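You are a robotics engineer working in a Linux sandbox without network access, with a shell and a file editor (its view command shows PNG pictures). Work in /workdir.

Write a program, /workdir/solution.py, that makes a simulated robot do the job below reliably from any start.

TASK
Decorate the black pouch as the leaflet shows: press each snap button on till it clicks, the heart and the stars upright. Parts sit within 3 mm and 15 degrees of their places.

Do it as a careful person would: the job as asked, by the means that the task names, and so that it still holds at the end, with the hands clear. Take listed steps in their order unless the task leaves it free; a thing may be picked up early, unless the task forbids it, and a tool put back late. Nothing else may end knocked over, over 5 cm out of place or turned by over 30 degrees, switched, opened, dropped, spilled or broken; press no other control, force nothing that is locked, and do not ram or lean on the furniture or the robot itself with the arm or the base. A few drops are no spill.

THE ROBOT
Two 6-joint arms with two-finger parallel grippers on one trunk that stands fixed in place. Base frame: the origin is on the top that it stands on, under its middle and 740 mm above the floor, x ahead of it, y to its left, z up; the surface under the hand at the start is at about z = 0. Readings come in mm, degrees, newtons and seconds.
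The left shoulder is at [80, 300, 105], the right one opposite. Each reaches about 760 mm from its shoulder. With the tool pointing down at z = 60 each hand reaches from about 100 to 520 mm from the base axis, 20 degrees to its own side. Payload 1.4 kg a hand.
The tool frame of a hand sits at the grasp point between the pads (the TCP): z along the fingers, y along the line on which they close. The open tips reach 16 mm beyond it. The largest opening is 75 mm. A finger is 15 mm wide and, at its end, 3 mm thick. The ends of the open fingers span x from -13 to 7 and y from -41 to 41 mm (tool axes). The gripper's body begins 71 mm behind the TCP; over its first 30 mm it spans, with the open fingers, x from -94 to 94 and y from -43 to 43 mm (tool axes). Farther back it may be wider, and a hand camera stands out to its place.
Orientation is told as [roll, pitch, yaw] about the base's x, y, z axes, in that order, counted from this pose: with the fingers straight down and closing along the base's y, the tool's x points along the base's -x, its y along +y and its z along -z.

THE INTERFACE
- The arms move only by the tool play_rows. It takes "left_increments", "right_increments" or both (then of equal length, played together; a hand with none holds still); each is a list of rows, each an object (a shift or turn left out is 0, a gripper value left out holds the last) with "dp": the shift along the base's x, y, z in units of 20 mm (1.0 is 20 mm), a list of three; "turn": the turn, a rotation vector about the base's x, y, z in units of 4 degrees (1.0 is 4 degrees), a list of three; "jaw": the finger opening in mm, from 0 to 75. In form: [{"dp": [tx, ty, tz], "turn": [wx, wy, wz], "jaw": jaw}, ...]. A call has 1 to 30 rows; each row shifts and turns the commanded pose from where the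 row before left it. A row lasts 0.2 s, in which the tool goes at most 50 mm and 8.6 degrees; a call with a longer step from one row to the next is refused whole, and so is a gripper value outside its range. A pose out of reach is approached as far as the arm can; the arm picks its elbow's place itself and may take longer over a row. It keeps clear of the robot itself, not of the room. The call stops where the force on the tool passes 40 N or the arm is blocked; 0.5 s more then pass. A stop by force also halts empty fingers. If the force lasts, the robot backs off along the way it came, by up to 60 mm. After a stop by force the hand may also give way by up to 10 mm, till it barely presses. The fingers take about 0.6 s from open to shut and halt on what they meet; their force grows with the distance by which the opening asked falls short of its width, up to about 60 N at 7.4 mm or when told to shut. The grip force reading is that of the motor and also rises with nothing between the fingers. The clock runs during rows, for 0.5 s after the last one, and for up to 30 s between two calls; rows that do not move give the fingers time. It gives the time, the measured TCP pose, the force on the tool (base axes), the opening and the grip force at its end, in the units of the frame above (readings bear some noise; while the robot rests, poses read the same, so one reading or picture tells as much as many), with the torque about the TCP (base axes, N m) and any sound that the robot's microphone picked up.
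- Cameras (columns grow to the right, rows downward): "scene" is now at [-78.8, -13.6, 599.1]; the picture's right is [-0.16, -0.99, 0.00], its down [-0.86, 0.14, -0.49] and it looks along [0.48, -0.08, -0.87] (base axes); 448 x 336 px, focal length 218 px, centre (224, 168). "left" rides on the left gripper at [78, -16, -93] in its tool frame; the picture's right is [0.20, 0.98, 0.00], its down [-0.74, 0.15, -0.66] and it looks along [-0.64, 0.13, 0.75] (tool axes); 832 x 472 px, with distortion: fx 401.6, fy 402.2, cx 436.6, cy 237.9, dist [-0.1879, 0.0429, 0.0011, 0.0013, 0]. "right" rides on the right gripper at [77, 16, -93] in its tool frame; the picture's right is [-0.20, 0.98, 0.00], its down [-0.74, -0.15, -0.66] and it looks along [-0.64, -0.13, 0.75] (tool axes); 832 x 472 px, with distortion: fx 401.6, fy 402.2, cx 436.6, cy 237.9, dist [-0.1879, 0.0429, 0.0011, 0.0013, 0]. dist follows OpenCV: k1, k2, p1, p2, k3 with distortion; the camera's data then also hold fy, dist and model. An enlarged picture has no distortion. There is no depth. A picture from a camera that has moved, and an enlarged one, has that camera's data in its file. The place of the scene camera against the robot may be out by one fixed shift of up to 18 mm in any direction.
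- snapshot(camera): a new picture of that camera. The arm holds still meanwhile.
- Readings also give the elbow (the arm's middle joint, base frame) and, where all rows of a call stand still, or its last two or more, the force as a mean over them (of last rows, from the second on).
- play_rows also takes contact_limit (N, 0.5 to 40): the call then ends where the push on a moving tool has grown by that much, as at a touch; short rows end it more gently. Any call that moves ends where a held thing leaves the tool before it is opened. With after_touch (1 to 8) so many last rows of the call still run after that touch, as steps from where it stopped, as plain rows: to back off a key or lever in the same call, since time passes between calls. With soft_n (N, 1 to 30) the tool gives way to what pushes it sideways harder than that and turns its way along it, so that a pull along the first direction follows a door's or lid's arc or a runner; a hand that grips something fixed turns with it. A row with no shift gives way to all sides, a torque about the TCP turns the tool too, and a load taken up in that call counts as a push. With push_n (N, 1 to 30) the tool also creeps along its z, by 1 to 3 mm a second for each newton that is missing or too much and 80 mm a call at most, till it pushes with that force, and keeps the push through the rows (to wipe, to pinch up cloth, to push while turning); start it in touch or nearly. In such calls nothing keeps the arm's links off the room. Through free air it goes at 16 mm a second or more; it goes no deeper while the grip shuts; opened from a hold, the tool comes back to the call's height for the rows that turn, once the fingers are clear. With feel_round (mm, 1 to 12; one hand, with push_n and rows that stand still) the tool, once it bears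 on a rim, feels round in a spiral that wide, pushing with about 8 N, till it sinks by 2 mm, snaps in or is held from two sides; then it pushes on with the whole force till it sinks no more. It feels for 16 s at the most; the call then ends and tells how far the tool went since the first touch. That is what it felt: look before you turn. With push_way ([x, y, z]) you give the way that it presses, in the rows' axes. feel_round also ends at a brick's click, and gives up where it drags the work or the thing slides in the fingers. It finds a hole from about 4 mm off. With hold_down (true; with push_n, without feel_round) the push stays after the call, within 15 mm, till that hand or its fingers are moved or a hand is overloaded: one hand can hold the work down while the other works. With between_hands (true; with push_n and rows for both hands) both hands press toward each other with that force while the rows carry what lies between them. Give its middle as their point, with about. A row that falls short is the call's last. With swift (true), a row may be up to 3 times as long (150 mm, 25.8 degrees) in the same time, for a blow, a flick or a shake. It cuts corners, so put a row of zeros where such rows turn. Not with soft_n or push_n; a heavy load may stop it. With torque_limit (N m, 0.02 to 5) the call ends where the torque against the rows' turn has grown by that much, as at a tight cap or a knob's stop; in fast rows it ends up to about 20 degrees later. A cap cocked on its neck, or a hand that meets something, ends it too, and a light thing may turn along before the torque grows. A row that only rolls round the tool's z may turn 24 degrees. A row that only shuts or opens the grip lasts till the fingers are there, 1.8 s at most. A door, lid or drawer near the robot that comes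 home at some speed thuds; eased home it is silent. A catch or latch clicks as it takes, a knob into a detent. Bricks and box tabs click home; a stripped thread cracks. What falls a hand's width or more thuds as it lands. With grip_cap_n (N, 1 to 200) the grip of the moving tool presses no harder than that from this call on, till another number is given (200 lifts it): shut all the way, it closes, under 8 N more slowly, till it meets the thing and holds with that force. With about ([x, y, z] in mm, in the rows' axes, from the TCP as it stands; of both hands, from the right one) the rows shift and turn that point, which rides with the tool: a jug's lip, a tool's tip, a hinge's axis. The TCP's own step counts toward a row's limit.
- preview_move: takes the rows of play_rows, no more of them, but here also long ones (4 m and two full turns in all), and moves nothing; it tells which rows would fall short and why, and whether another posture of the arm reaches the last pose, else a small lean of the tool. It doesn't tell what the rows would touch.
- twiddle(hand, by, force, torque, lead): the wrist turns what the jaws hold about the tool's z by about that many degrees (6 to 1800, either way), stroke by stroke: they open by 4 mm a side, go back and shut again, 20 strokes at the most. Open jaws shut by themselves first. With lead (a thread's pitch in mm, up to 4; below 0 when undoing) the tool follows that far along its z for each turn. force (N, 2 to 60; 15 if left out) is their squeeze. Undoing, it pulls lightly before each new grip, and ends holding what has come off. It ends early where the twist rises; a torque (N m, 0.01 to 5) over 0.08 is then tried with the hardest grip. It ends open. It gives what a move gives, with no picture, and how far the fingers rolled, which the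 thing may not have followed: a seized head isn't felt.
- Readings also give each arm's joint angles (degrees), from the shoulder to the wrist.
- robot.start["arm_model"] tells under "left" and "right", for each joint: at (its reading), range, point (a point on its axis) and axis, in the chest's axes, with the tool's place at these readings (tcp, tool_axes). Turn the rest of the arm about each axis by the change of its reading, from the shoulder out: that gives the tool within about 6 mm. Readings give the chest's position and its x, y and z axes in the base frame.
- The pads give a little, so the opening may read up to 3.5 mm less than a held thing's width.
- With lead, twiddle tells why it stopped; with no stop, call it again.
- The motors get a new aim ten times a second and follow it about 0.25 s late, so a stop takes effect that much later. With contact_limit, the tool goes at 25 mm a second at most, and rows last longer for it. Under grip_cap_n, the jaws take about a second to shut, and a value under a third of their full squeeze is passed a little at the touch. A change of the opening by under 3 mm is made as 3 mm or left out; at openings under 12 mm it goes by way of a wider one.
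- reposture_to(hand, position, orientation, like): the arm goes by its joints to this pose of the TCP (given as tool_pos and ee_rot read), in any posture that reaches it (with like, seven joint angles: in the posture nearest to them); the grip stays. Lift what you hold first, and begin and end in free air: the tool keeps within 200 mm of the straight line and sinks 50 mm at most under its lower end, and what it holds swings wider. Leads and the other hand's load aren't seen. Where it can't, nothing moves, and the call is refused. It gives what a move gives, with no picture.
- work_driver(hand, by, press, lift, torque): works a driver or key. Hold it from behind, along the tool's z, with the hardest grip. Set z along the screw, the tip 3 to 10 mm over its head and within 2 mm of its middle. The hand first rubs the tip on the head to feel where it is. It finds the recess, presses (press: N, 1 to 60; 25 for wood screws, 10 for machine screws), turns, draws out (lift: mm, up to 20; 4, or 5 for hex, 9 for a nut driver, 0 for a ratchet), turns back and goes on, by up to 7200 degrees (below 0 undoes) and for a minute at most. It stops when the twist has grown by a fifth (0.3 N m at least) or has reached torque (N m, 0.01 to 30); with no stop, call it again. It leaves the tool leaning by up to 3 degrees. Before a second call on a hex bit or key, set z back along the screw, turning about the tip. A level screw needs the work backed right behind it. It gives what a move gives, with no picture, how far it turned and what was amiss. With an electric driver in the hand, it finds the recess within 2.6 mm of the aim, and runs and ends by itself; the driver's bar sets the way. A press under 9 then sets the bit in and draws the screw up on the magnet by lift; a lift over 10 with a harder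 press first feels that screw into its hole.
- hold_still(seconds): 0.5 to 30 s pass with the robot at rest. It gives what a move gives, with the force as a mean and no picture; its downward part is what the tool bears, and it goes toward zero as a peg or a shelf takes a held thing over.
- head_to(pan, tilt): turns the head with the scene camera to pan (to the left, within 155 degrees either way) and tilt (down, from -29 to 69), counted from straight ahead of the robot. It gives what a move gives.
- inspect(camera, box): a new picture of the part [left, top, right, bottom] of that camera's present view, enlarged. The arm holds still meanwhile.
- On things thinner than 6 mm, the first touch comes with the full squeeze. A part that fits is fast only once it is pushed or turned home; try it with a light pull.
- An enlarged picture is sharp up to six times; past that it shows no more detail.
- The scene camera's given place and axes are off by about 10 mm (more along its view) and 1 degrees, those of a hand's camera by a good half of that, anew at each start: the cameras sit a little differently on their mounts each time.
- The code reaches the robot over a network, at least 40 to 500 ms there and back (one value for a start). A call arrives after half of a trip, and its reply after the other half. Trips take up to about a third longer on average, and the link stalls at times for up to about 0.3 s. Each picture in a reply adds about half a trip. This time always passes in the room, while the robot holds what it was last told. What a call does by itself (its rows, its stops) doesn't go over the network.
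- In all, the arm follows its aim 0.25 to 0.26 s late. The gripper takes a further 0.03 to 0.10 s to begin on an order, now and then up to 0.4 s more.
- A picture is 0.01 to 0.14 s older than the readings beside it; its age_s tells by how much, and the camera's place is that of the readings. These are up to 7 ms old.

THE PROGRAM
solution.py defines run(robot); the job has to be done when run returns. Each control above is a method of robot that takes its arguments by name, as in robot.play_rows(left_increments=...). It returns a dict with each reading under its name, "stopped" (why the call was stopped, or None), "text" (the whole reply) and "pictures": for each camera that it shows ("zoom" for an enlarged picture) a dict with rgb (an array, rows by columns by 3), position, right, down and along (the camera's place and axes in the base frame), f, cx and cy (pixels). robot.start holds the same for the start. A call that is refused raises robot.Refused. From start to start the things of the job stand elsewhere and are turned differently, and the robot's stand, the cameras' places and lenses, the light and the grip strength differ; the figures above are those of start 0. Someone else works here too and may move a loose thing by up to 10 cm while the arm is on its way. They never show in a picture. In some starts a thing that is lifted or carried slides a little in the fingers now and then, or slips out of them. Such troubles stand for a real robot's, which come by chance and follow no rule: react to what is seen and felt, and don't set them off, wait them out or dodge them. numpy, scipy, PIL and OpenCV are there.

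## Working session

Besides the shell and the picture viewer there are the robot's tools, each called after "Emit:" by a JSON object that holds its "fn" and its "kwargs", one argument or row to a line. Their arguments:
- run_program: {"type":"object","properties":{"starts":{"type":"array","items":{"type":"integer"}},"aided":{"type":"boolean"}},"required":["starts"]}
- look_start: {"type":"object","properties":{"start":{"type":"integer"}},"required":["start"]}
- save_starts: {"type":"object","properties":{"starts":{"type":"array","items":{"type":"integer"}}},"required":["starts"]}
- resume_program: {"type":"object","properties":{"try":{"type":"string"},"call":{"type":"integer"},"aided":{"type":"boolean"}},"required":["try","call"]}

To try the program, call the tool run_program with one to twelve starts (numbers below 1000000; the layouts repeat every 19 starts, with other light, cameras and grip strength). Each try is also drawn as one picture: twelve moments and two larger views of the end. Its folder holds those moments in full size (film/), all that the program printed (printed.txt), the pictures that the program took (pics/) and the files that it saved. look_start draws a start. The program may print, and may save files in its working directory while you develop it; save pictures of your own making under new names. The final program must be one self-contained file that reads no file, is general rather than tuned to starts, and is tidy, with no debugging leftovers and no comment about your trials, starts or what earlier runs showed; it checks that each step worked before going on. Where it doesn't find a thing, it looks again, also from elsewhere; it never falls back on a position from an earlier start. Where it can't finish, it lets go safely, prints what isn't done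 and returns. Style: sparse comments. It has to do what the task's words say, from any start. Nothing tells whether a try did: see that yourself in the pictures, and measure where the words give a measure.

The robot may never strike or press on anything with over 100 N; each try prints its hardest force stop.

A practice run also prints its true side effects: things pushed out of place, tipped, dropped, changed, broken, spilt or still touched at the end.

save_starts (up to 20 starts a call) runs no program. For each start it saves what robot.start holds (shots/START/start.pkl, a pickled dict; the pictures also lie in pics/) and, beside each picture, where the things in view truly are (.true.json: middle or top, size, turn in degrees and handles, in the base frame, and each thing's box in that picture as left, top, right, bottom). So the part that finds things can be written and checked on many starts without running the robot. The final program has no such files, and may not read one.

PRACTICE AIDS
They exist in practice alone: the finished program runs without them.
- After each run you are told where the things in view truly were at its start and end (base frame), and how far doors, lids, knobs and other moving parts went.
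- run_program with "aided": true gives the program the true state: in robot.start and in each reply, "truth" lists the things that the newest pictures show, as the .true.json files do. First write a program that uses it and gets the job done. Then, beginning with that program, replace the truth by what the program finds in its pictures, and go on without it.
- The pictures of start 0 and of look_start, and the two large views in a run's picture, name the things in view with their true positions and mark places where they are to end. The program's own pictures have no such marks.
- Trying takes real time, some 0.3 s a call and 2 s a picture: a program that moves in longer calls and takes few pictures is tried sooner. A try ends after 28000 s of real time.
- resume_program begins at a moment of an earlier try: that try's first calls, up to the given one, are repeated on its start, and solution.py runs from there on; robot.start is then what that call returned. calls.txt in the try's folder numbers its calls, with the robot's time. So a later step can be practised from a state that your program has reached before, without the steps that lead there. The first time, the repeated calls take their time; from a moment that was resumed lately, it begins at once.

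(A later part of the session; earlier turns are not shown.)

```bash
cd /workdir && cat src/i_job.py
```

```text
# ---------------------------------------------------------------- the job

Lead = namedtuple("Lead", "likeness kind place from_scene")
EXPECTED = 4.0
ROLLS = (0, 35, -35, 70, -70, 105, -105)
GOOD_FIT = 0.68
EDGE_LOSS = 0.006  # coloured edges show a little inside their place, so a button seems this much too far


class Job:
    def __init__(self, robot):
        self.link, self.room = Link(robot), Room()
        self.arms = [Arm(self.link, self.room, hand) for hand in SIDE]
        self.lens = View(robot.start["pictures"]["scene"])
        self.balance = mat_balance(self.lens, self.lens.pose, grid((110, 0), (60, 200), 8, 0).reshape(-1, 3))
        self.ready = []
        self.active = None
        self.pouch, self.pouch_key = None, 0
        self.seated, self.doubts = {}, []
        self.leads = []
        self.start_step()
        self.note_arms()

    def start_step(self):
        self.relays = self.topples = self.vain_searches = 0
        self.tried, self.met, self.snaps = [], [], self.link.snaps
        for arm in self.arms:
            arm.setbacks = 0

    # ---- the two arms

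    def note_arms(self):
        for arm, other in zip(self.arms, self.arms[::-1]):
            arm.neighbour = skeleton(other.hand, other.joints_now() if other.home is None else other.joints(other.standing(other.home)))

    def choose_home(self, arm):
        """A place as far out of the way as the wall allows."""
        for azimuth in (130, 110, 90, 70, 50, 20, 0, -15) if self.room.wall else ():
            stance = np.array([azimuth * SIDE[arm.hand], 230 if abs(azimuth) > 40 else 200, 125, 0, 0, 0])
            goal = arm.standing(stance)
            if arm.strain(goal) < 8 and arm.route(goal)[1] < 8:
                return stance
        return np.array([arm.joints_now()[0], 200, 130, 0, 0, 0])

    def park(self, arm):
        arm.rise()
        if arm.home is None or arm.route(arm.standing(arm.home))[1] >= BARRED:
            arm.home = self.choose_home(arm)
        arm.travel(arm.standing(arm.home))
        self.note_arms()

    def use(self, arm):
        """Make way for an arm, or with None for the scene camera."""
        if self.active not in (None, arm):
            self.park(self.active)
        self.active = arm
        if arm and arm not in self.ready:
            self.find_fingers(arm)
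            self.ready.append(arm)
            if self.pouch is not None and self.visit_pouch(arm, [self.pouch[:3, 3]]):
                self.circle_pouch(arm)

    def find_fingers(self, arm):
        """Find where the camera truly sits on the hand, and its colour cast, over bare mat."""
        choices = []
        for azimuth in range(-75, 76, 15):
            for radius in (240, 290, 340):
                pose = arm.standing([azimuth, radius, 85, 0, 0, 0])
                bare = min(self.room.at(self.room.open, apply(pose, (-50, y, 0))) for y in (-55, 0, 55))
                choices.append((arm.strain(pose, 75) + (60 - min(bare, 60)) + abs(azimuth) / 50, pose))
        best = 0.0, None
        for _, pose in sorted(choices, key=lambda choice: choice[0])[:12:2]:
            arm.travel(pose, jaw=75)
            tool = inv(arm.eye_read)
            tool, share = fit_fingers(arm.zoom(apply(tool, (0, 0, 8)), 34), tool, arm.gap())
            note('fingers', h=arm.hand, tool=tool, share=share)
            best = max(best, (share, tool), key=lambda fit: fit[0])
            if share > 0.93:
                break
        if best[0] < 0.6:
            raise Setback(f"the {arm.hand} camera doesn't show the fingertips clearly")
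        arm.eye = inv(best[1])
        arm.balance = mat_balance(arm.look(), arm.camera(), self.room.cells[self.room.open > 15])

    # ---- looking from the head

    def scene(self, pan, tilt, zoom=1.0):
        self.link.call("head_to", pan=pan, tilt=tilt)
        middle = self.lens.size / 2
        view = self.link.picture("scene", None if zoom == 1 else np.r_[middle - middle / zoom, middle + middle / zoom])
        self.room.add(view, self.balance, robot_mask(view, {arm.hand: arm.joints_now() for arm in self.arms}))
        note('scene', J={arm.hand: arm.joints_now() for arm in self.arms}, zoom=zoom)
        return view

    def begin(self):
        """Map the table, park the arms and find the pouch."""
        for arm in self.arms:
            arm.home, self.active = None, arm
            arm.travel(arm.standing([np.clip(arm.joints_now()[0], -20, 20), 200, 130, 0, 0, 0]))
            self.note_arms()
        for tilt, pans in ((52, (25, -25)), (52, (0, 60, -60)), (38, (0, 45, -45))):
            for pan in pans:
                self.scene(pan, tilt)
            if self.room.find_bounds():
                break
        for arm in self.arms:
            self.active = arm
            self.park(arm)
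        self.active = None
        self.survey()
        for place in self.room.dark_places():
            arm = self.nearest_arm(place)
            self.use(arm)
            if self.visit_pouch(arm, [place]):
                return self.circle_pouch(arm)
        raise Setback("the pouch isn't to be seen")

    def survey(self):
        self.use(None)
        self.leads = [lead for lead in self.leads if not lead.from_scene]
        views = [self.scene(pan, tilt, 2.0) for pan, tilt in ((55, 46), (-55, 46), (0, 62))]
        self.room.find_bounds()
        for view in views:
            self.add_leads(view, view.pose, self.balance, True)

    def add_leads(self, view, camera, balance, from_scene):
        for kind, place, likeness, mat in spot_buttons(view, camera, balance):
            on_pouch = self.pouch is not None and beyond_pouch(self.pouch, place) < 15
            likeness *= 0.15 + 0.85 * max(mat, 0.5 * on_pouch)
            higher = on_plane(frame(None, camera[:3, 3]), place - camera[:3, 3], SOCKET_TOP + 7)
            if likeness > 0.1 and self.room.open_table(place) and not self.is_seated(kind, higher, 16):
                self.leads.append(Lead(likeness, kind, place, from_scene))

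    def is_seated(self, kind, place, radius):
        """Whether what is seen at a place may be a button that is on the pouch already."""
        return any(norm((apply(self.pouch, SOCKETS[step]) - place)[:2]) < radius * (1.5 if STEPS[step][0] == kind else 1)
                   for step in self.seated)

    # ---- the pouch

    def look_from(self, arm, place, height, rolls=ROLLS, backs=(12,)):
        """The cost and the best pose for looking at a place."""
        azimuth = heading(place - foot(arm.hand))
        best = 3 * BARRED, None
        for back in backs:
            for roll in rolls:
                for tilt in (0, -12, -24, 12, 24):
                    rot = rz(azimuth + roll) @ ry(tilt) @ DOWN
                    pose = frame(rot, place * [1, 1, 0] + rz(azimuth + roll)[:, 0] * (back + 0.9 * height * np.tan(np.radians(tilt))) + height * UP)
                    cost = arm.strain(pose, 75) + abs(roll) / 60 + abs(tilt) / 10 + abs(back - backs[0]) / 15
                    best = min(best, (cost, pose), key=lambda choice: choice[0])
            if best[0] < 6:
                break
        return best

    def find_pouch(self, arm, view, seated, middle):
        """The camera's pose in the pouch's frame and the sockets' shares, or None."""
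        camera = arm.camera()
        fits = [search_pouch(view, camera, arm.balance, middle, 210, seated)]
        if self.pouch is not None:
            fits.append(fit_pouch(view, inv(self.pouch) @ camera, seated))
        quality, pose, shares = fit_pouch(view, max(fits, key=lambda fit: fit[0])[1], seated)
        note('pouch', h=arm.hand, q=quality, pose=pose, seated=dict(seated), cam=camera, shares=shares)
        unmoved = self.pouch is not None and norm(twist(inv(self.pouch) @ camera @ inv(pose))) < 6
        return (pose, shares) if quality > (2.8 if unmoved else 3.8) else None

    def see_pouch(self, arm, middle=None):
        """Measure the pouch from where the hand is; gives the picture, or None."""
        view = arm.look()
        middle = self.pouch[:2, 3] if middle is None else middle
        found = self.find_pouch(arm, view, self.seated, middle)
        if found is None:
            return None
        seen = arm.camera() @ inv(found[0])
        first = not any(flat for *_, flat, _ in arm.sights)
        if not first and (norm((seen - self.pouch)[:2, 3]) > 14 or abs(turn_of(seen @ inv(self.pouch))[2]) > 5):
            self.pouch_key += 1
        tie = middle if first and norm(seen[:2, 3] - middle) < 45 else None
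        arm.learn(inv(found[0]), ("pouch", self.pouch_key), True, tie)
        self.pouch = arm.camera() @ inv(found[0])
        return view

    def visit_pouch(self, arm, places):
        """Go and look for the pouch at some places."""
        for place in places:
            for rolls in (ROLLS, (60, -60, 90, -90)):
                cost, pose = self.look_from(arm, place, 90, rolls, (0, -50, -100, -150, -200))
                if cost < BARRED:
                    arm.travel(pose, jaw=None if arm.width else 75)
                    if self.see_pouch(arm, place[:2]):
                        return True
        return False

    def circle_pouch(self, arm):
        """See the pouch from both sides, which shows an arm its errors."""
        for rolls in ((45, 25, 65), (-45, -25, -65)):
            cost, pose = self.look_from(arm, self.pouch[:3, 3], 70, rolls, (0, -50, -100))
            if cost < 20:
                arm.travel(pose)
                self.see_pouch(arm)

    def regain_pouch(self, arm):
        if not self.visit_pouch(arm, [self.pouch[:3, 3]]):
            self.survey()
            self.use(arm)
            if not self.visit_pouch(arm, self.room.dark_places()):
                raise Setback("the pouch isn't to be seen")

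    # ---- finding a button

    def nearest_arm(self, place):
        choices = [(self.look_from(arm, place, TRAVEL, backs=(12, -30, -80))[0] + norm((place - foot(arm.hand))[:2]) / 100
                    + 2 * (arm is not self.active) + arm.reluctance() / 4, arm) for arm in self.arms]
        return min(choices, key=lambda choice: choice[0])[1]

    def floors_at(self, place):
        """The heights of what a button seen at a place may lie on, the likelier first."""
        beyond = beyond_pouch(self.pouch, place)
        return (POUCH_TOP, 0.0)[::1 if beyond < -5 else -1][:1 + (abs(beyond) < 25)]

    def measure(self, arm, kind, place):
        """How well a button of that kind fits what the hand's camera shows at a place, and its pose in the camera's frame."""
        camera = arm.camera()
        view = arm.zoom(apply(inv(camera), place), 26)
        hues = hue_map(view, arm.balance)
        scale = view.f[0] / apply(inv(camera), place)[2]

        def masks(pixels, close):
            labels, largest = patches(pixels, close * scale)
            return [labels == k for k in largest[:2] if 14 < (labels == k).sum() / scale ** 2 < 900]

        coloured = [mask for pixels in colour_maps(hues, kind) for mask in masks(pixels, 2.5)
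                    if abs(np.median(wrap(hues[0][mask] - COLOURS[kind][0]))) < 0.65 * COLOURS[kind][1]]
        trials = [(0.03 * tipped, mask, SHAPES[kind], tipped) for tipped in (False, True) for mask in coloured]
        if kind == "heart":
            tint = tints(view, arm.balance)
            trials += [(0.08, mask, HEART_BACK, False) for pixels in (metal_map(tint), ~mat_map(tint)) for mask in masks(pixels, 0)]
        best = 0.0, None
        for (doubt, mask, shape, tipped), floor in product(trials, self.floors_at(place)):
            if doubt and best[0] > 0.84:
                break
            for image in contrasts(view, kind, shape):
                pose, quality = measure_button(view, image, mask, shape, camera, floor, tipped)
                best = max(best, (quality - doubt, pose), key=lambda fit: fit[0])
        note('measure', h=arm.hand, kind=kind, q=best[0], pose=best[1], cam=camera, balance=arm.balance, place=place)
        return best[0], stud_side(view, best[1]) if kind == "star" and best[0] > GOOD_FIT else best[1]

    def peer(self, arm, lead, rolls):
        """Look for a lead's button from one side. Gives how well it shows and its pose."""
        likeness, kind, place, from_scene = lead
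        expected = likeness == EXPECTED
        for _ in range(2):
            cost, pose = self.look_from(arm, place, TRAVEL, rolls, (12, -30, -80))
            if cost >= BARRED:
                break
            arm.travel(pose, jaw=75)
            before = len(self.leads)
            self.add_leads(arm.look(), arm.camera(), arm.balance, False)
            near = [new for new in self.leads[before:] if new.kind == kind and norm((new.place - place)[:2]) < (130 if expected else 70)]
            if not near:
                break
            sights = []
            for new in sorted(near, key=lambda new: norm((new.place - place)[:2]) / 100 - new.likeness)[:3 if expected else 1]:
                if all(quality <= GOOD_FIT and norm(new.place - spot) > 10 for quality, _, spot in sights):
                    sights.append((*self.measure(arm, kind, new.place), new.place))
            quality, local, spot = max(sights, key=lambda sight: sight[0])
            if quality > GOOD_FIT:
                button = arm.camera() @ local
                if self.is_seated(kind, button[:3, 3], 9):
                    break
                if lean_of(button) < 25 and abs(button[2, 3]) < 7:
                    arm.learn(local, object(), False, place if from_scene and norm((spot - place)[:2]) < 40 else None)
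                if plainness(kind, inv(local)[:3, 3]) < 0.3:
                    quality = GOOD_FIT + quality / 20
                return quality, arm.camera() @ local
            if norm((spot - place)[:2]) < 22:
                return quality, None
            place, from_scene = spot, False
        return 0.0, None

    def examine(self, arm, lead):
        """Go and look for a lead's button, from more sides if it ought to be there or shows ill. Gives its pose, or None."""
        self.use(arm)
        best = 0.0, None
        for rolls in (ROLLS, (70, 105, 35), (-70, -105, -35)):
            best = max(best, self.peer(arm, lead, rolls), key=lambda sight: sight[0])
            if best[0] > 0.76 or (best[0] < 0.52 and lead.likeness < EXPECTED):
                break
        return best[1]

    def leads_for(self, kind):
        """The places where a button may be, the likeliest first."""
        taken = [max((lead for lead in self.leads if lead.kind == other), key=lambda lead: lead.likeness, default=None)
                 for other in COLOURS if other not in (kind, "star")]

        def worth(lead):
            claimed = any(other and 0.5 < other.likeness and norm(other.place - lead.place) < 14 for other in taken)
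            return (lead.likeness + 0.3 * lead.from_scene) * (0.4 if claimed else 1)

        return sorted((lead for lead in self.leads if lead.kind == kind), key=worth, reverse=True)

    def expect(self, kind, place):
< truncated lines 305-474 >
...) * (1 + max(0, k - 1) / 5)).all():
                break
        else:
            raise Setback(f"the fingers don't get round the {kind} button")
        arm.trim(miss[1])
        held, arm.width = inv(arm.pose()) @ button, width
        arm.jaw(0)
        note('shut', miss=miss, gap=arm.gap(), held=held)
        if not width - 4.5 < arm.gap() < width + 2.5:
            arm.let_go()
            raise Setback(f"the fingers didn't shut on the {kind} button")
        self.forget(kind, button[:3, 3], 50)
        self.forget(None, button[:3, 3], 18)
        arm.held, arm.surety = held, 0.0
        arm.climb(shifted(arm.pose(), 14 * UP))
        self.check_hold(arm, kind)

    def fetch(self, step):
        """Find a step's button and pick it up. Gives the arm that holds it."""
        kind = STEPS[step][0]
        while True:
            arm, button = self.locate(kind)
            cost, taker, grasp, width = self.choose_grasp(step, button, self.arms)
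            awkward = on_edge(button) and (cost > 90 or arm.setbacks > 1)
            if not (awkward and self.topples < 2 and self.topple(arm, kind, button)):
                break
        if taker not in (None, arm):
            button = self.examine(taker, self.expect(kind, apply(button, SHAPES[kind].middle)))
            if button is None:
                raise Setback(f"the {kind} button isn't where it was")
            _, taker, grasp, width = self.choose_grasp(step, button, [taker])
        if taker is None:
            raise Setback(f"no hand can get at the {kind} button")
        self.take(taker, kind, button, grasp, width)
        return taker

    # ---- putting it down

    def bare_spots(self, arm):
        """Places on the mat near an arm that have room round them."""
        room = self.room
        return [spot for spot in room.cells[::7, ::7].reshape(-1, 3) if room.at(room.open, spot) > 40
                and norm(spot - foot(arm.hand)) < 520 and room.at(room.outside, spot) < -70 and room.open_table(spot)
                and all(norm((lead.place - spot)[:2]) > 50 for lead in self.leads if lead.likeness > 0.5)
                and beyond_pouch(self.pouch, spot) > 40]

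    def put_away(self, arm, kind):
        """Put down what the fingers hold, however it sits in them."""
        choices = []
        for spot in self.bare_spots(arm):
            pose = frame(rz(heading(spot - foot(arm.hand))) @ DOWN, spot + (TIP + 20) * UP)
            choices.append((arm.strain(pose) + norm(spot - arm.pose()[:3, 3]) / 100 - min(self.room.at(self.room.open, spot), 80) / 20, pose))
        cost, pose = min(choices, key=lambda choice: choice[0], default=(BARRED, None))
        if cost > BARRED / 2:
            raise Setback(f"there is no room to put the {kind} button down")
        arm.travel(pose)
        arm.glide(pose)
        arm.push(2, 10)
        self.expect(kind, pose[:3, 3])
        arm.let_go()

    def set_down(self, arm, step):
        """Put the held button on the bare mat, as upright as may be, where it is handier."""
        kind, held, width = STEPS[step][0], arm.held, arm.width
        lean = angle(held[:3, 2], -UP)
        spots = self.bare_spots(arm)
        finishers = []
        for other in self.arms:
            for price, grasp, wide, name in grasps(kind, resting(kind, rx(-HEART_LEAN * (kind == "heart")), np.zeros(3))):
                if name[1] in (-18, 0, 18) and all(name != f[4] or other is not f[1] for f in finishers):
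                    finishers.append((price + best_seat(other, step, inv(grasp), wide, self.pouch, self.seated)[0], other, grasp, wide, name))
        _, other, grasp, wide, _ = min(finishers, key=lambda finisher: finisher[0])
        spots.sort(key=lambda spot: max(abs(norm(spot - foot(a.hand)) - 300) for a in (arm, other)) - 0.7 * min(self.room.at(self.room.open, spot), 110))
        period = SHAPES[kind].period or 18
        best = (3 * BARRED,)
        for spot in spots[:14]:
            after = [other.strain(tool, wide + OPENING) + abs(other.joints(tool)[5]) / 50 if other.joints(tool) is not None else BARRED
                     for tool in (resting(kind, rz(spin), spot) @ grasp for spin in SPINS)]
            for slant in {min(lean, most) for most in (25, 33, 41, 46)}:
                for spin in SPINS:
                    rot = rz(spin) @ DOWN @ align(slanted(held, slant), -UP)
                    button = resting(kind, rot @ held[:3, :3], spot)
                    tool = button @ inv(held)
                    cost = arm.strain(tool, width + 7) + 0.5 * (min(lean, 41) - slant)
                    if cost < min(best[0], BARRED):
                        turned = round(heading(button[:3, 0]) / 18)
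                        cost += falls_back(kind, button[2, :3])
                        cost += arm.strain(arm.raised(tool), width) + abs(arm.joints(tool)[5]) / 80 - 0.05 * min(self.room.at(self.room.open, spot), 90)
                        cost += min(after[(turned + k) % len(SPINS)] for k in range(0, len(SPINS), period // 18)) / (1 if lean < 60 else 20)
                        best = min(best, (cost, button), key=lambda choice: choice[0])
        self.relays += 1
        if best[0] >= 2 * BARRED:
            return self.put_away(arm, kind)
        tool, spot = best[1] @ inv(held), apply(best[1], SHAPES[kind].middle)
        note('relay', kind=kind, h=arm.hand, button=best[1], cost=best[0], lean=lean)
        arm.travel(tool)
        self.check_hold(arm, kind)
        tool = resting(kind, (tool @ arm.held)[:3, :3], spot) @ inv(arm.held)
        arm.glide(shifted(tool, 9 * UP))
        arm.push(2, 8)
        self.expect(kind, spot)
        arm.let_go()

    # ---- pressing it on

    def seat_for(self, arm, step):
        """The best seat for the held button, or None if it had better be taken anew."""
        if angle(arm.held[:3, 2], -UP) > 33 or lowest_tip(arm.held, arm.gap()) < -1.5:
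            return None
        cost, seat = best_seat(arm, step, arm.held, arm.width, self.pouch, self.seated)
        return seat if cost < min(self.relay_price() + 5, BARRED) else None

    def hover(self, arm, step, seat):
        """Bring the held button over its socket and measure both. Gives the seat, or None as seat_for does."""
        for _ in range(5):
            if seat is None:
                seat = self.seat_for(arm, step)
                if seat is None:
                    return None
                arm.travel(self.pouch @ seat @ inv(arm.held))
            base = self.pouch @ seat @ inv(arm.held)
            arm.creep(base, 19, 1.5, 3)
            if not self.see_pouch(arm):
                self.regain_pouch(arm)
                seat = None
                continue
            self.check_hold(arm, STEPS[step][0])
            goal = self.pouch @ seat @ inv(arm.held)
            off, turned = norm((goal - base)[:3, 3]), norm(turn_of(goal @ inv(base)))
            if off > 25 or turned > 12 or arm.strain(goal, arm.gap()) >= BARRED or self.seat_for(arm, step) is None:
                seat = None
            elif off < 8 and turned < 6:
                return seat
        raise Setback(f"the {STEPS[step][0]} button doesn't come to rest over its socket")

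    def push_in(self, arm, base, forces):
        """Lower the stud on to the socket and push till it snaps, which it tells; the hand ends unloaded."""
        snaps = self.link.snaps
        arm.creep(base, 2.5, 0.4)
        arm.trim((inv(arm.pose()) @ shifted(base, 2.5 * UP))[1, 3])
        note('aimed', miss=inv(base) @ arm.pose())
        if arm.gap() < arm.width - 4.5:
            arm.held = None
            raise Setback("the button has turned in the fingers")
        for force in forces:
            if self.link.snaps == snaps:
                arm.push(force, 8)
                note('push', force=force, text=self.link.state['text'], z=(arm.pose() - base)[2, 3], F=arm.reading('wrist_force'))
        arm.push(1, 10)
        return self.link.snaps > snaps

    def stud_depth(self, arm, step):
        """How far the stud seems to be from the level of the socket's top along the line of sight, or None."""
        found = self.find_pouch(arm, arm.look(), self.seated, self.pouch[:2, 3])
        self.check_hold(arm, STEPS[step][0])
        if found is None:
            return None
        tool, held = found[0] @ inv(arm.eye), arm.held
        sight = unit((held - arm.eye)[:3, 3])
        note('touch', stud=inv(frame(None, SOCKETS[step])) @ tool @ held, deeper=(SOCKET_TOP - (tool @ held)[2, 3]) / (tool[:3, :3] @ sight)[2])
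        return (SOCKET_TOP - (tool @ held)[2, 3]) / (tool[:3, :3] @ sight)[2]

    def lift_off(self, arm, step):
        """Lift the button after a push that didn't snap. False if the pouch comes along."""
        arm.play([{}])
        arm.ease()
        low = arm.pose()[2, 3]
        arm.climb(shifted(arm.pose(), 18 * UP))
        depth = self.stud_depth(arm, step)
        return depth is None or depth > 2 or arm.pose()[2, 3] < low + 10

    def press(self, arm, step):
        """Press the held button on. False if it has to be taken anew."""
        seat, distance = None, None
        for attempt, aside in enumerate(((0, 0), (0, 0), (0, 0), (0, 1.5), (0, -1.5))):
            seat = self.hover(arm, step, seat)
            if seat is None:
                return False
            sight = (arm.held - arm.eye)[:3, 3]
            deeper = 0.0 if distance is None else np.clip(distance - norm(sight), -6, 4)
            stud = shifted(arm.held, deeper * unit(sight) + (*aside, 0))
            note('attempt', deeper=deeper)
            snaps, stuck = self.link.snaps, False
            try:
                if not self.push_in(arm, self.pouch @ seat @ inv(stud), (14, 24 if attempt < 2 else 30)):
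                    # The stud rests on the socket's top, which tells how far from the camera it truly is.
                    depth = self.stud_depth(arm, step)
                    distance = distance if depth is None else depth + norm((arm.held - arm.eye)[:3, 3])
                    stuck = not self.lift_off(arm, step)
                if stuck:
                    arm.push(24, 10)
                    arm.push(1, 10)
            finally:
                self.pouch_key += 1
                if stuck or self.link.snaps > snaps:
                    self.seated[step] = heading(seat[:3, 0])
            if step in self.seated:
                note('snapped', step=step, held=arm.held, eye=arm.eye, spin=self.seated[step])
                return True
            if angle(arm.held[:3, 2], -UP) > 22 or lowest_tip(arm.held, arm.gap()) < 0:
                break
        return False

    def confirm(self, arm, step):
        """See that a button has stayed on, in its place and upright."""
        kind, view = STEPS[step][0], self.see_pouch(arm)
        seat = self.pouch @ seated_pose(step, self.seated[step])
        button = self.refit(arm, kind, inv(arm.pose()) @ seat, (1.5, 1.5, 1.5, 2, 2, 8), 3)[0] if view else None
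        note('confirm', step=step, kind=kind, seat=seat, button=None if button is None else arm.pose() @ button, cam=inv(self.pouch) @ arm.camera())
        others = {other: spin for other, spin in self.seated.items() if other != step}
        loose = self.link.snaps <= self.snaps
        if button is not None and not (loose and self.link.popped):
            off = inv(seat) @ arm.pose() @ button
            self.seated[step] += heading(off[:3, 0]) * (SHAPES[kind] is not ROUND)
            if norm(off[:2, 3]) < 3 and abs(wrap(self.seated[step], SHAPES[kind].period or 1)) < 15:
                return
        elif view:
            found = self.find_pouch(arm, view, others, self.pouch[:2, 3])
            loose |= bool(found and found[1][step] > 0.75)
        if loose:
            self.seated, self.snaps, self.link.popped = others, self.link.snaps, False
            self.expect(kind, seat[:3, 3])
            raise Setback(f"the {kind} button didn't stay on")
        self.doubts.append(step)

    # ---- the whole

    def holder(self):
        return next((arm for arm in self.arms if arm.width), None)

    def do_step(self, step):
        while step not in self.seated:
            if self.vain_searches > 2:
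                raise Setback(f"no loose {STEPS[step][0]} button is to be seen")
            if self.relays > 9:
                raise Setback(f"the {STEPS[step][0]} button doesn't go on")
            arm = self.holder() or self.fetch(step)
            self.use(arm)
            if arm.held is None:
                self.put_away(arm, STEPS[step][0])
            elif not self.press(arm, step):
                self.set_down(arm, step)
        if self.holder():
            self.holder().let_go()
        self.confirm(self.active, step)

    def recover(self, step):
        """Get the working hand clear after a setback, and see whether it still holds its button."""
        arm = self.active
        if arm is None:
            return
        arm.setbacks += 1
        if arm.width and step in self.seated:
            arm.push(1, 10)
            return arm.let_go()
        if arm.width:
            arm.jaw(0)
            if arm.gap() < 5:
                self.expect(STEPS[step][0], arm.pose()[:3, 3])
                arm.held = arm.width = None
        if arm.pose()[2, 3] < 45:
            arm.back_off()
        arm.rise()

    def insist(self, action, step):
        """Do something, trying again after setbacks."""
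        for _ in range(20):
            try:
                return action()
            except TROUBLES as trouble:
                reason = trouble
                print(f"Setback: {reason}.")
                note('setback', text=traceback.format_exc() if not isinstance(trouble, Setback) else str(trouble), step=step)
            with suppress(*TROUBLES):
                self.recover(step)
        raise Setback(reason)

    def decorate(self):
        self.insist(self.begin, 0)
        for step in range(len(STEPS)):
            self.start_step()
            self.insist(lambda: self.do_step(step), step)

    def finish(self):
        """Leave nothing in the hands, park them and say what isn't done."""
        left = [step for step in range(len(STEPS)) if step not in self.seated]
        step = left[0] if left else len(STEPS) - 1
        with suppress(Setback):
            self.insist(lambda: self.holder() and self.put_away(self.holder(), STEPS[step][0]), step)
        if all(arm.home is not None for arm in self.arms):
            with suppress(Setback):
                self.insist(lambda: self.use(None), step)
        for step in left:
            print(f"Not done: the {STEPS[step][0]} button is not on.")
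        for step in self.doubts:
            print(f"The {STEPS[step][0]} button snapped in, but no picture confirmed its place and turn.")
        if not left:
            print("All ten buttons snapped in.")


def run(robot):
    job = Job(robot)
    try:
        job.decorate()
    except Setback as setback:
        print(f"Stopped: {setback}.")
    job.finish()
```

```bash
cd /workdir && sed -n 303,478p src/i_job.py
```

```text
    def expect(self, kind, place):
        self.leads.append(Lead(EXPECTED, kind, np.r_[place[:2], 10.0], False))
        return self.leads[-1]

    def forget(self, kind, place, radius):
        self.leads = [lead for lead in self.leads if kind not in (None, lead.kind) or norm((lead.place - place)[:2]) > radius]

    def sweep(self):
        """Look over the table with the hands' cameras, a picture at each turn."""
        for arm in sorted(self.arms, key=lambda arm: arm is not self.active):
            for azimuth, radius, roll in ((75, 215, 0), (25, 215, 0), (-25, 215, 0), (-70, 215, 0), (40, 230, 100), (40, 230, -100), (-40, 230, -100), (110, 215, 0)):
                pose = arm.standing([azimuth * SIDE[arm.hand], radius, 135, 0, 0, roll * SIDE[arm.hand]])
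                if arm.strain(pose, 75) < 20 and arm.route(pose)[1] < 20:
                    self.use(arm)
                    arm.travel(pose, jaw=0)
                    self.add_leads(arm.look(), arm.camera(), arm.balance, False)
                    yield

    def searches(self):
        """Look further and further; at each turn, the least likeness that is worth a closer look."""
        yield 0.3
        self.survey()
        yield 0.3
        for _ in self.sweep():
            yield 0.3
        yield 0.0

    def locate(self, kind):
        """Find a loose button. Gives the arm that is over it and its pose."""
        expected = [lead for lead in self.leads_for(kind) if lead.likeness == EXPECTED][:1]
        for least in self.searches():
            for _ in range(6):
                leads = [lead for lead in self.leads_for(kind) if lead.likeness > least]
                if not leads:
                    break
                arm = self.nearest_arm(leads[0].place)
                try:
                    button = self.examine(arm, leads[0])
                finally:
                    self.forget(kind, leads[0].place, 30)
                if button is not None:
                    self.forget(kind, button[:3, 3], 30)
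                    self.expect(kind, apply(button, SHAPES[kind].middle))
                    return arm, button
        self.leads += expected
        self.vain_searches += 1
        raise Setback(f"no loose {kind} button is to be seen")

    # ---- taking it

    def neighbours(self, place):
        """The things round a loose button, as place and radius."""
        things = [(lead.place, 13) for lead in self.leads if lead.likeness > 0.5 and 24 < norm((lead.place - place)[:2]) < 70]
        return things + self.met + [(apply(self.pouch, SOCKETS[step]), 13) for step in self.seated]

    def topple(self, arm, kind, button):
        """Push over a button that stands on its edge, so that it falls on its stud. False if there is no room for that."""
        middle, way = apply(button, SHAPES[kind].middle), -unit(button[:3, 2] * [1, 1, 0])
        tip = np.r_[middle[:2], apply(button, SHAPES[kind].hull)[:, 2].min() + 15 - 3 * self.topples]
        things, choices = self.neighbours(middle), []
        if beyond_pouch(self.pouch, middle) > 0 and min(beyond_pouch(self.pouch, middle + np.outer((-24, 4), way))) < 10:
            tip[2] = POUCH_TOP + 4.5
        elif (self.room.at(self.room.wide_open, [middle + 18 * way, middle - 24 * way]) < (8, 8)).any():
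            return False
        for spin in SPINS:
            for tilt in (0, -15, 15):
                rot = rz(heading(way) + spin) @ ry(tilt) @ DOWN
                start, end, landing = (frame(rot, tip + along * way - TIP * rot[:, 2]) for along in (-24, 4, 22))
                cost = (arm.strain(start, 0) + arm.strain(end, 0) + arm.strain(start @ frame(None, (0, 0, -28)), 0) + abs(tilt) / 5
                        + 6 * abs(way @ rot[:, 0]) + crowding(start, 0, things) + crowding(landing, 0, things))
                choices.append((cost, start, end))
        cost, start, end = min(choices, key=lambda choice: choice[0])
        note('topple', kind=kind, h=arm.hand, cost=cost, button=button)
        if cost > 50:
            return False
        self.topples += 1
        arm.travel(start @ frame(None, (0, 0, -28)), jaw=0)
        arm.reach(start, (2, 2, 1.5))
        arm.glide(end, 4.0)
        arm.rise()
        return True

    def choose_grasp(self, step, button, arms):
        """The cost, the arm, the tool's pose in the button's frame and the width that suit the whole step best."""
        kind = STEPS[step][0]
        things = self.neighbours(apply(button, SHAPES[kind].middle))
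        floor = apply(button, SHAPES[kind].hull)[:, 2].min()
        best, onward = (3 * BARRED, None, None, None), {}
        for arm in arms:
            for price, grasp, width, name in grasps(kind, button):
                tool = button @ grasp
                cost = price + arm.strain(tool, width + OPENING) + 1.5 * (arm is not self.active)
                if cost >= BARRED or cost + arm.reluctance() >= best[0]:
                    continue
                cost += arm.strain(tool @ frame(None, (0, 0, -26)), width + OPENING)
                if floor < 6:
                    tips = apply(tool, fingertips(width + OPENING))
                    cost += squeeze(self.room.at(self.room.wide_open, tips).min(), 14) + squeeze(beyond_pouch(self.pouch, tips).min(), 7, 50)
                if cost >= BARRED:
                    continue
                cost += crowding(tool, width + OPENING, things) + (arm.joints(tool)[5] / 80) ** 2
                cost += 6 * sum(norm(turn_of(tool @ inv(old))) < 25 for old in self.tried)
                if (arm, name) not in onward:
                    held, lean = inv(grasp), angle(grasp[:3, 2], -UP)
                    direct = best_seat(arm, step, held, width, self.pouch, self.seated)[0] if lean < 30 else np.inf
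                    # The hand can slant farther toward its camera than toward its fingers' roots.
                    up = grasp[:3, :3] @ slanted(held, 46 if held[0, 2] < 0 else 33)
                    onward[arm, name] = min(direct, self.relay_price() + 0.3 * max(0, lean - 30) + falls_back(kind, up))
                best = min(best, (cost + onward[arm, name] + arm.reluctance(), arm, grasp, width), key=lambda choice: choice[0])
        note('grasp' if best[1] else 'nograsp', kind=kind, cost=best[0], h=best[1] and best[1].hand, grasp=best[2], button=button)
        return best

    def relay_price(self):
        return 22.0 + 15 * self.relays

    def refit(self, arm, kind, held, spread, search, either_side=False):
        """Measure a button anew, from its pose in the tool's frame. Gives that, or None, and the share that fits."""
        tool = inv(arm.eye)
        view = arm.zoom(apply(tool @ held, SHAPES[kind].middle), 19 + search)
        shape, fits = shape_seen(kind, tool @ held), []
        for wider, image in product((1, 2), contrasts(view, kind, shape)):
            pose, share = fit_button(view, image, shape, tool @ held, np.array(spread) * wider, (tool, arm.gap()),
                                     (2.5,) * wider + (2, 1.5, 1, 0.6, 0.5), search * wider)
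            pose, share = fit_button(view, image, shape, pose, spread, (tool, arm.gap()), (1, 0.6, 0.5), 0.4)
            fits.append((share, pose))
            if share > 0.82:
                break
        share, pose = max(fits, key=lambda fit: fit[0])
        note('fit', h=arm.hand, kind=kind, pose=pose, prior=tool @ held, q=share, fingers=(tool, arm.gap()), cam=arm.camera(), spread=spread, search=search)
        if share < 0.62:
            return None, share
        pose = shifted(pose, -EDGE_LOSS * pose[:3, 3])
        return arm.eye @ (stud_side(view, pose, True) if kind == "star" and either_side else pose), share

    def check_hold(self, arm, kind):
        """Measure how the held button sits in the fingers now."""
        held, share = self.refit(arm, kind, arm.held, (3, 3, 3, 8, 8, 8), 4)
        if share < 0.8 and angle(arm.held[:3, 2], -UP) > 40 and arm.gap() > arm.width - 4.5:
            return
        if held is None:
            arm.held = None
            raise Setback(f"the {kind} button has slipped")
        old, new = (apply(pose, SHAPES[kind].middle) for pose in (arm.held, held))
        sight = unit(old - arm.eye[:3, 3])
        across = new - old - sight * (sight @ (new - old))
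        if share < min(arm.surety, 0.92) and norm(across) < 1.5:
            # Glare and dark reflections make a button seem smaller or larger, and so farther or nearer.
            arm.held = shifted(arm.held, across)
        else:
            arm.held, arm.surety = held, share

    def take(self, arm, kind, button, grasp, width):
        self.tried.append(button @ grasp)
        arm.travel(button @ grasp @ frame(None, (0, 0, -26)), jaw=width + OPENING)
        least = 0.0
        for k, search in enumerate((7, 3, 3, 3, 3)):
            back = max(least, drawn_back(kind, button, grasp, width))
            aim = grasp @ frame(None, (0, 0, -back))
            met = arm.reach(button @ aim @ frame(None, (0, 0, -18 * (k == 0))), (2, 2, 1) if k else 4)
            held, _ = self.refit(arm, kind, inv(arm.pose()) @ button, (4, 4, 4, *[4 if 35 < lean_of(button) < 160 else 1.5] * 2, 4), search, True)
            if held is None or norm(turn_of(inv(button) @ arm.pose() @ held)) > 25:
                raise Setback(f"the {kind} button doesn't lie as it did")
            button = arm.pose() @ held
            miss = (held @ aim)[:3, 3]
            if met is not None:
                short = (inv(met) @ button @ aim)[2, 3]
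                if short > 5:
                    self.met += [(apply(button @ aim, (0, side * (arm.gap() / 2 + 2), TIP)), 7) for side in (-1, 1)]
                    raise Setback(f"the {arm.hand} hand has met something")
                least = back + max(short, 0) + 0.5
            if (np.abs(miss) < np.array([2.2, 2.5, 1.4 if met is None else 3.0]) * (1 + max(0, k - 1) / 5)).all():
                break
        else:
            raise Setback(f"the fingers don't get round the {kind} button")
        arm.trim(miss[1])
```

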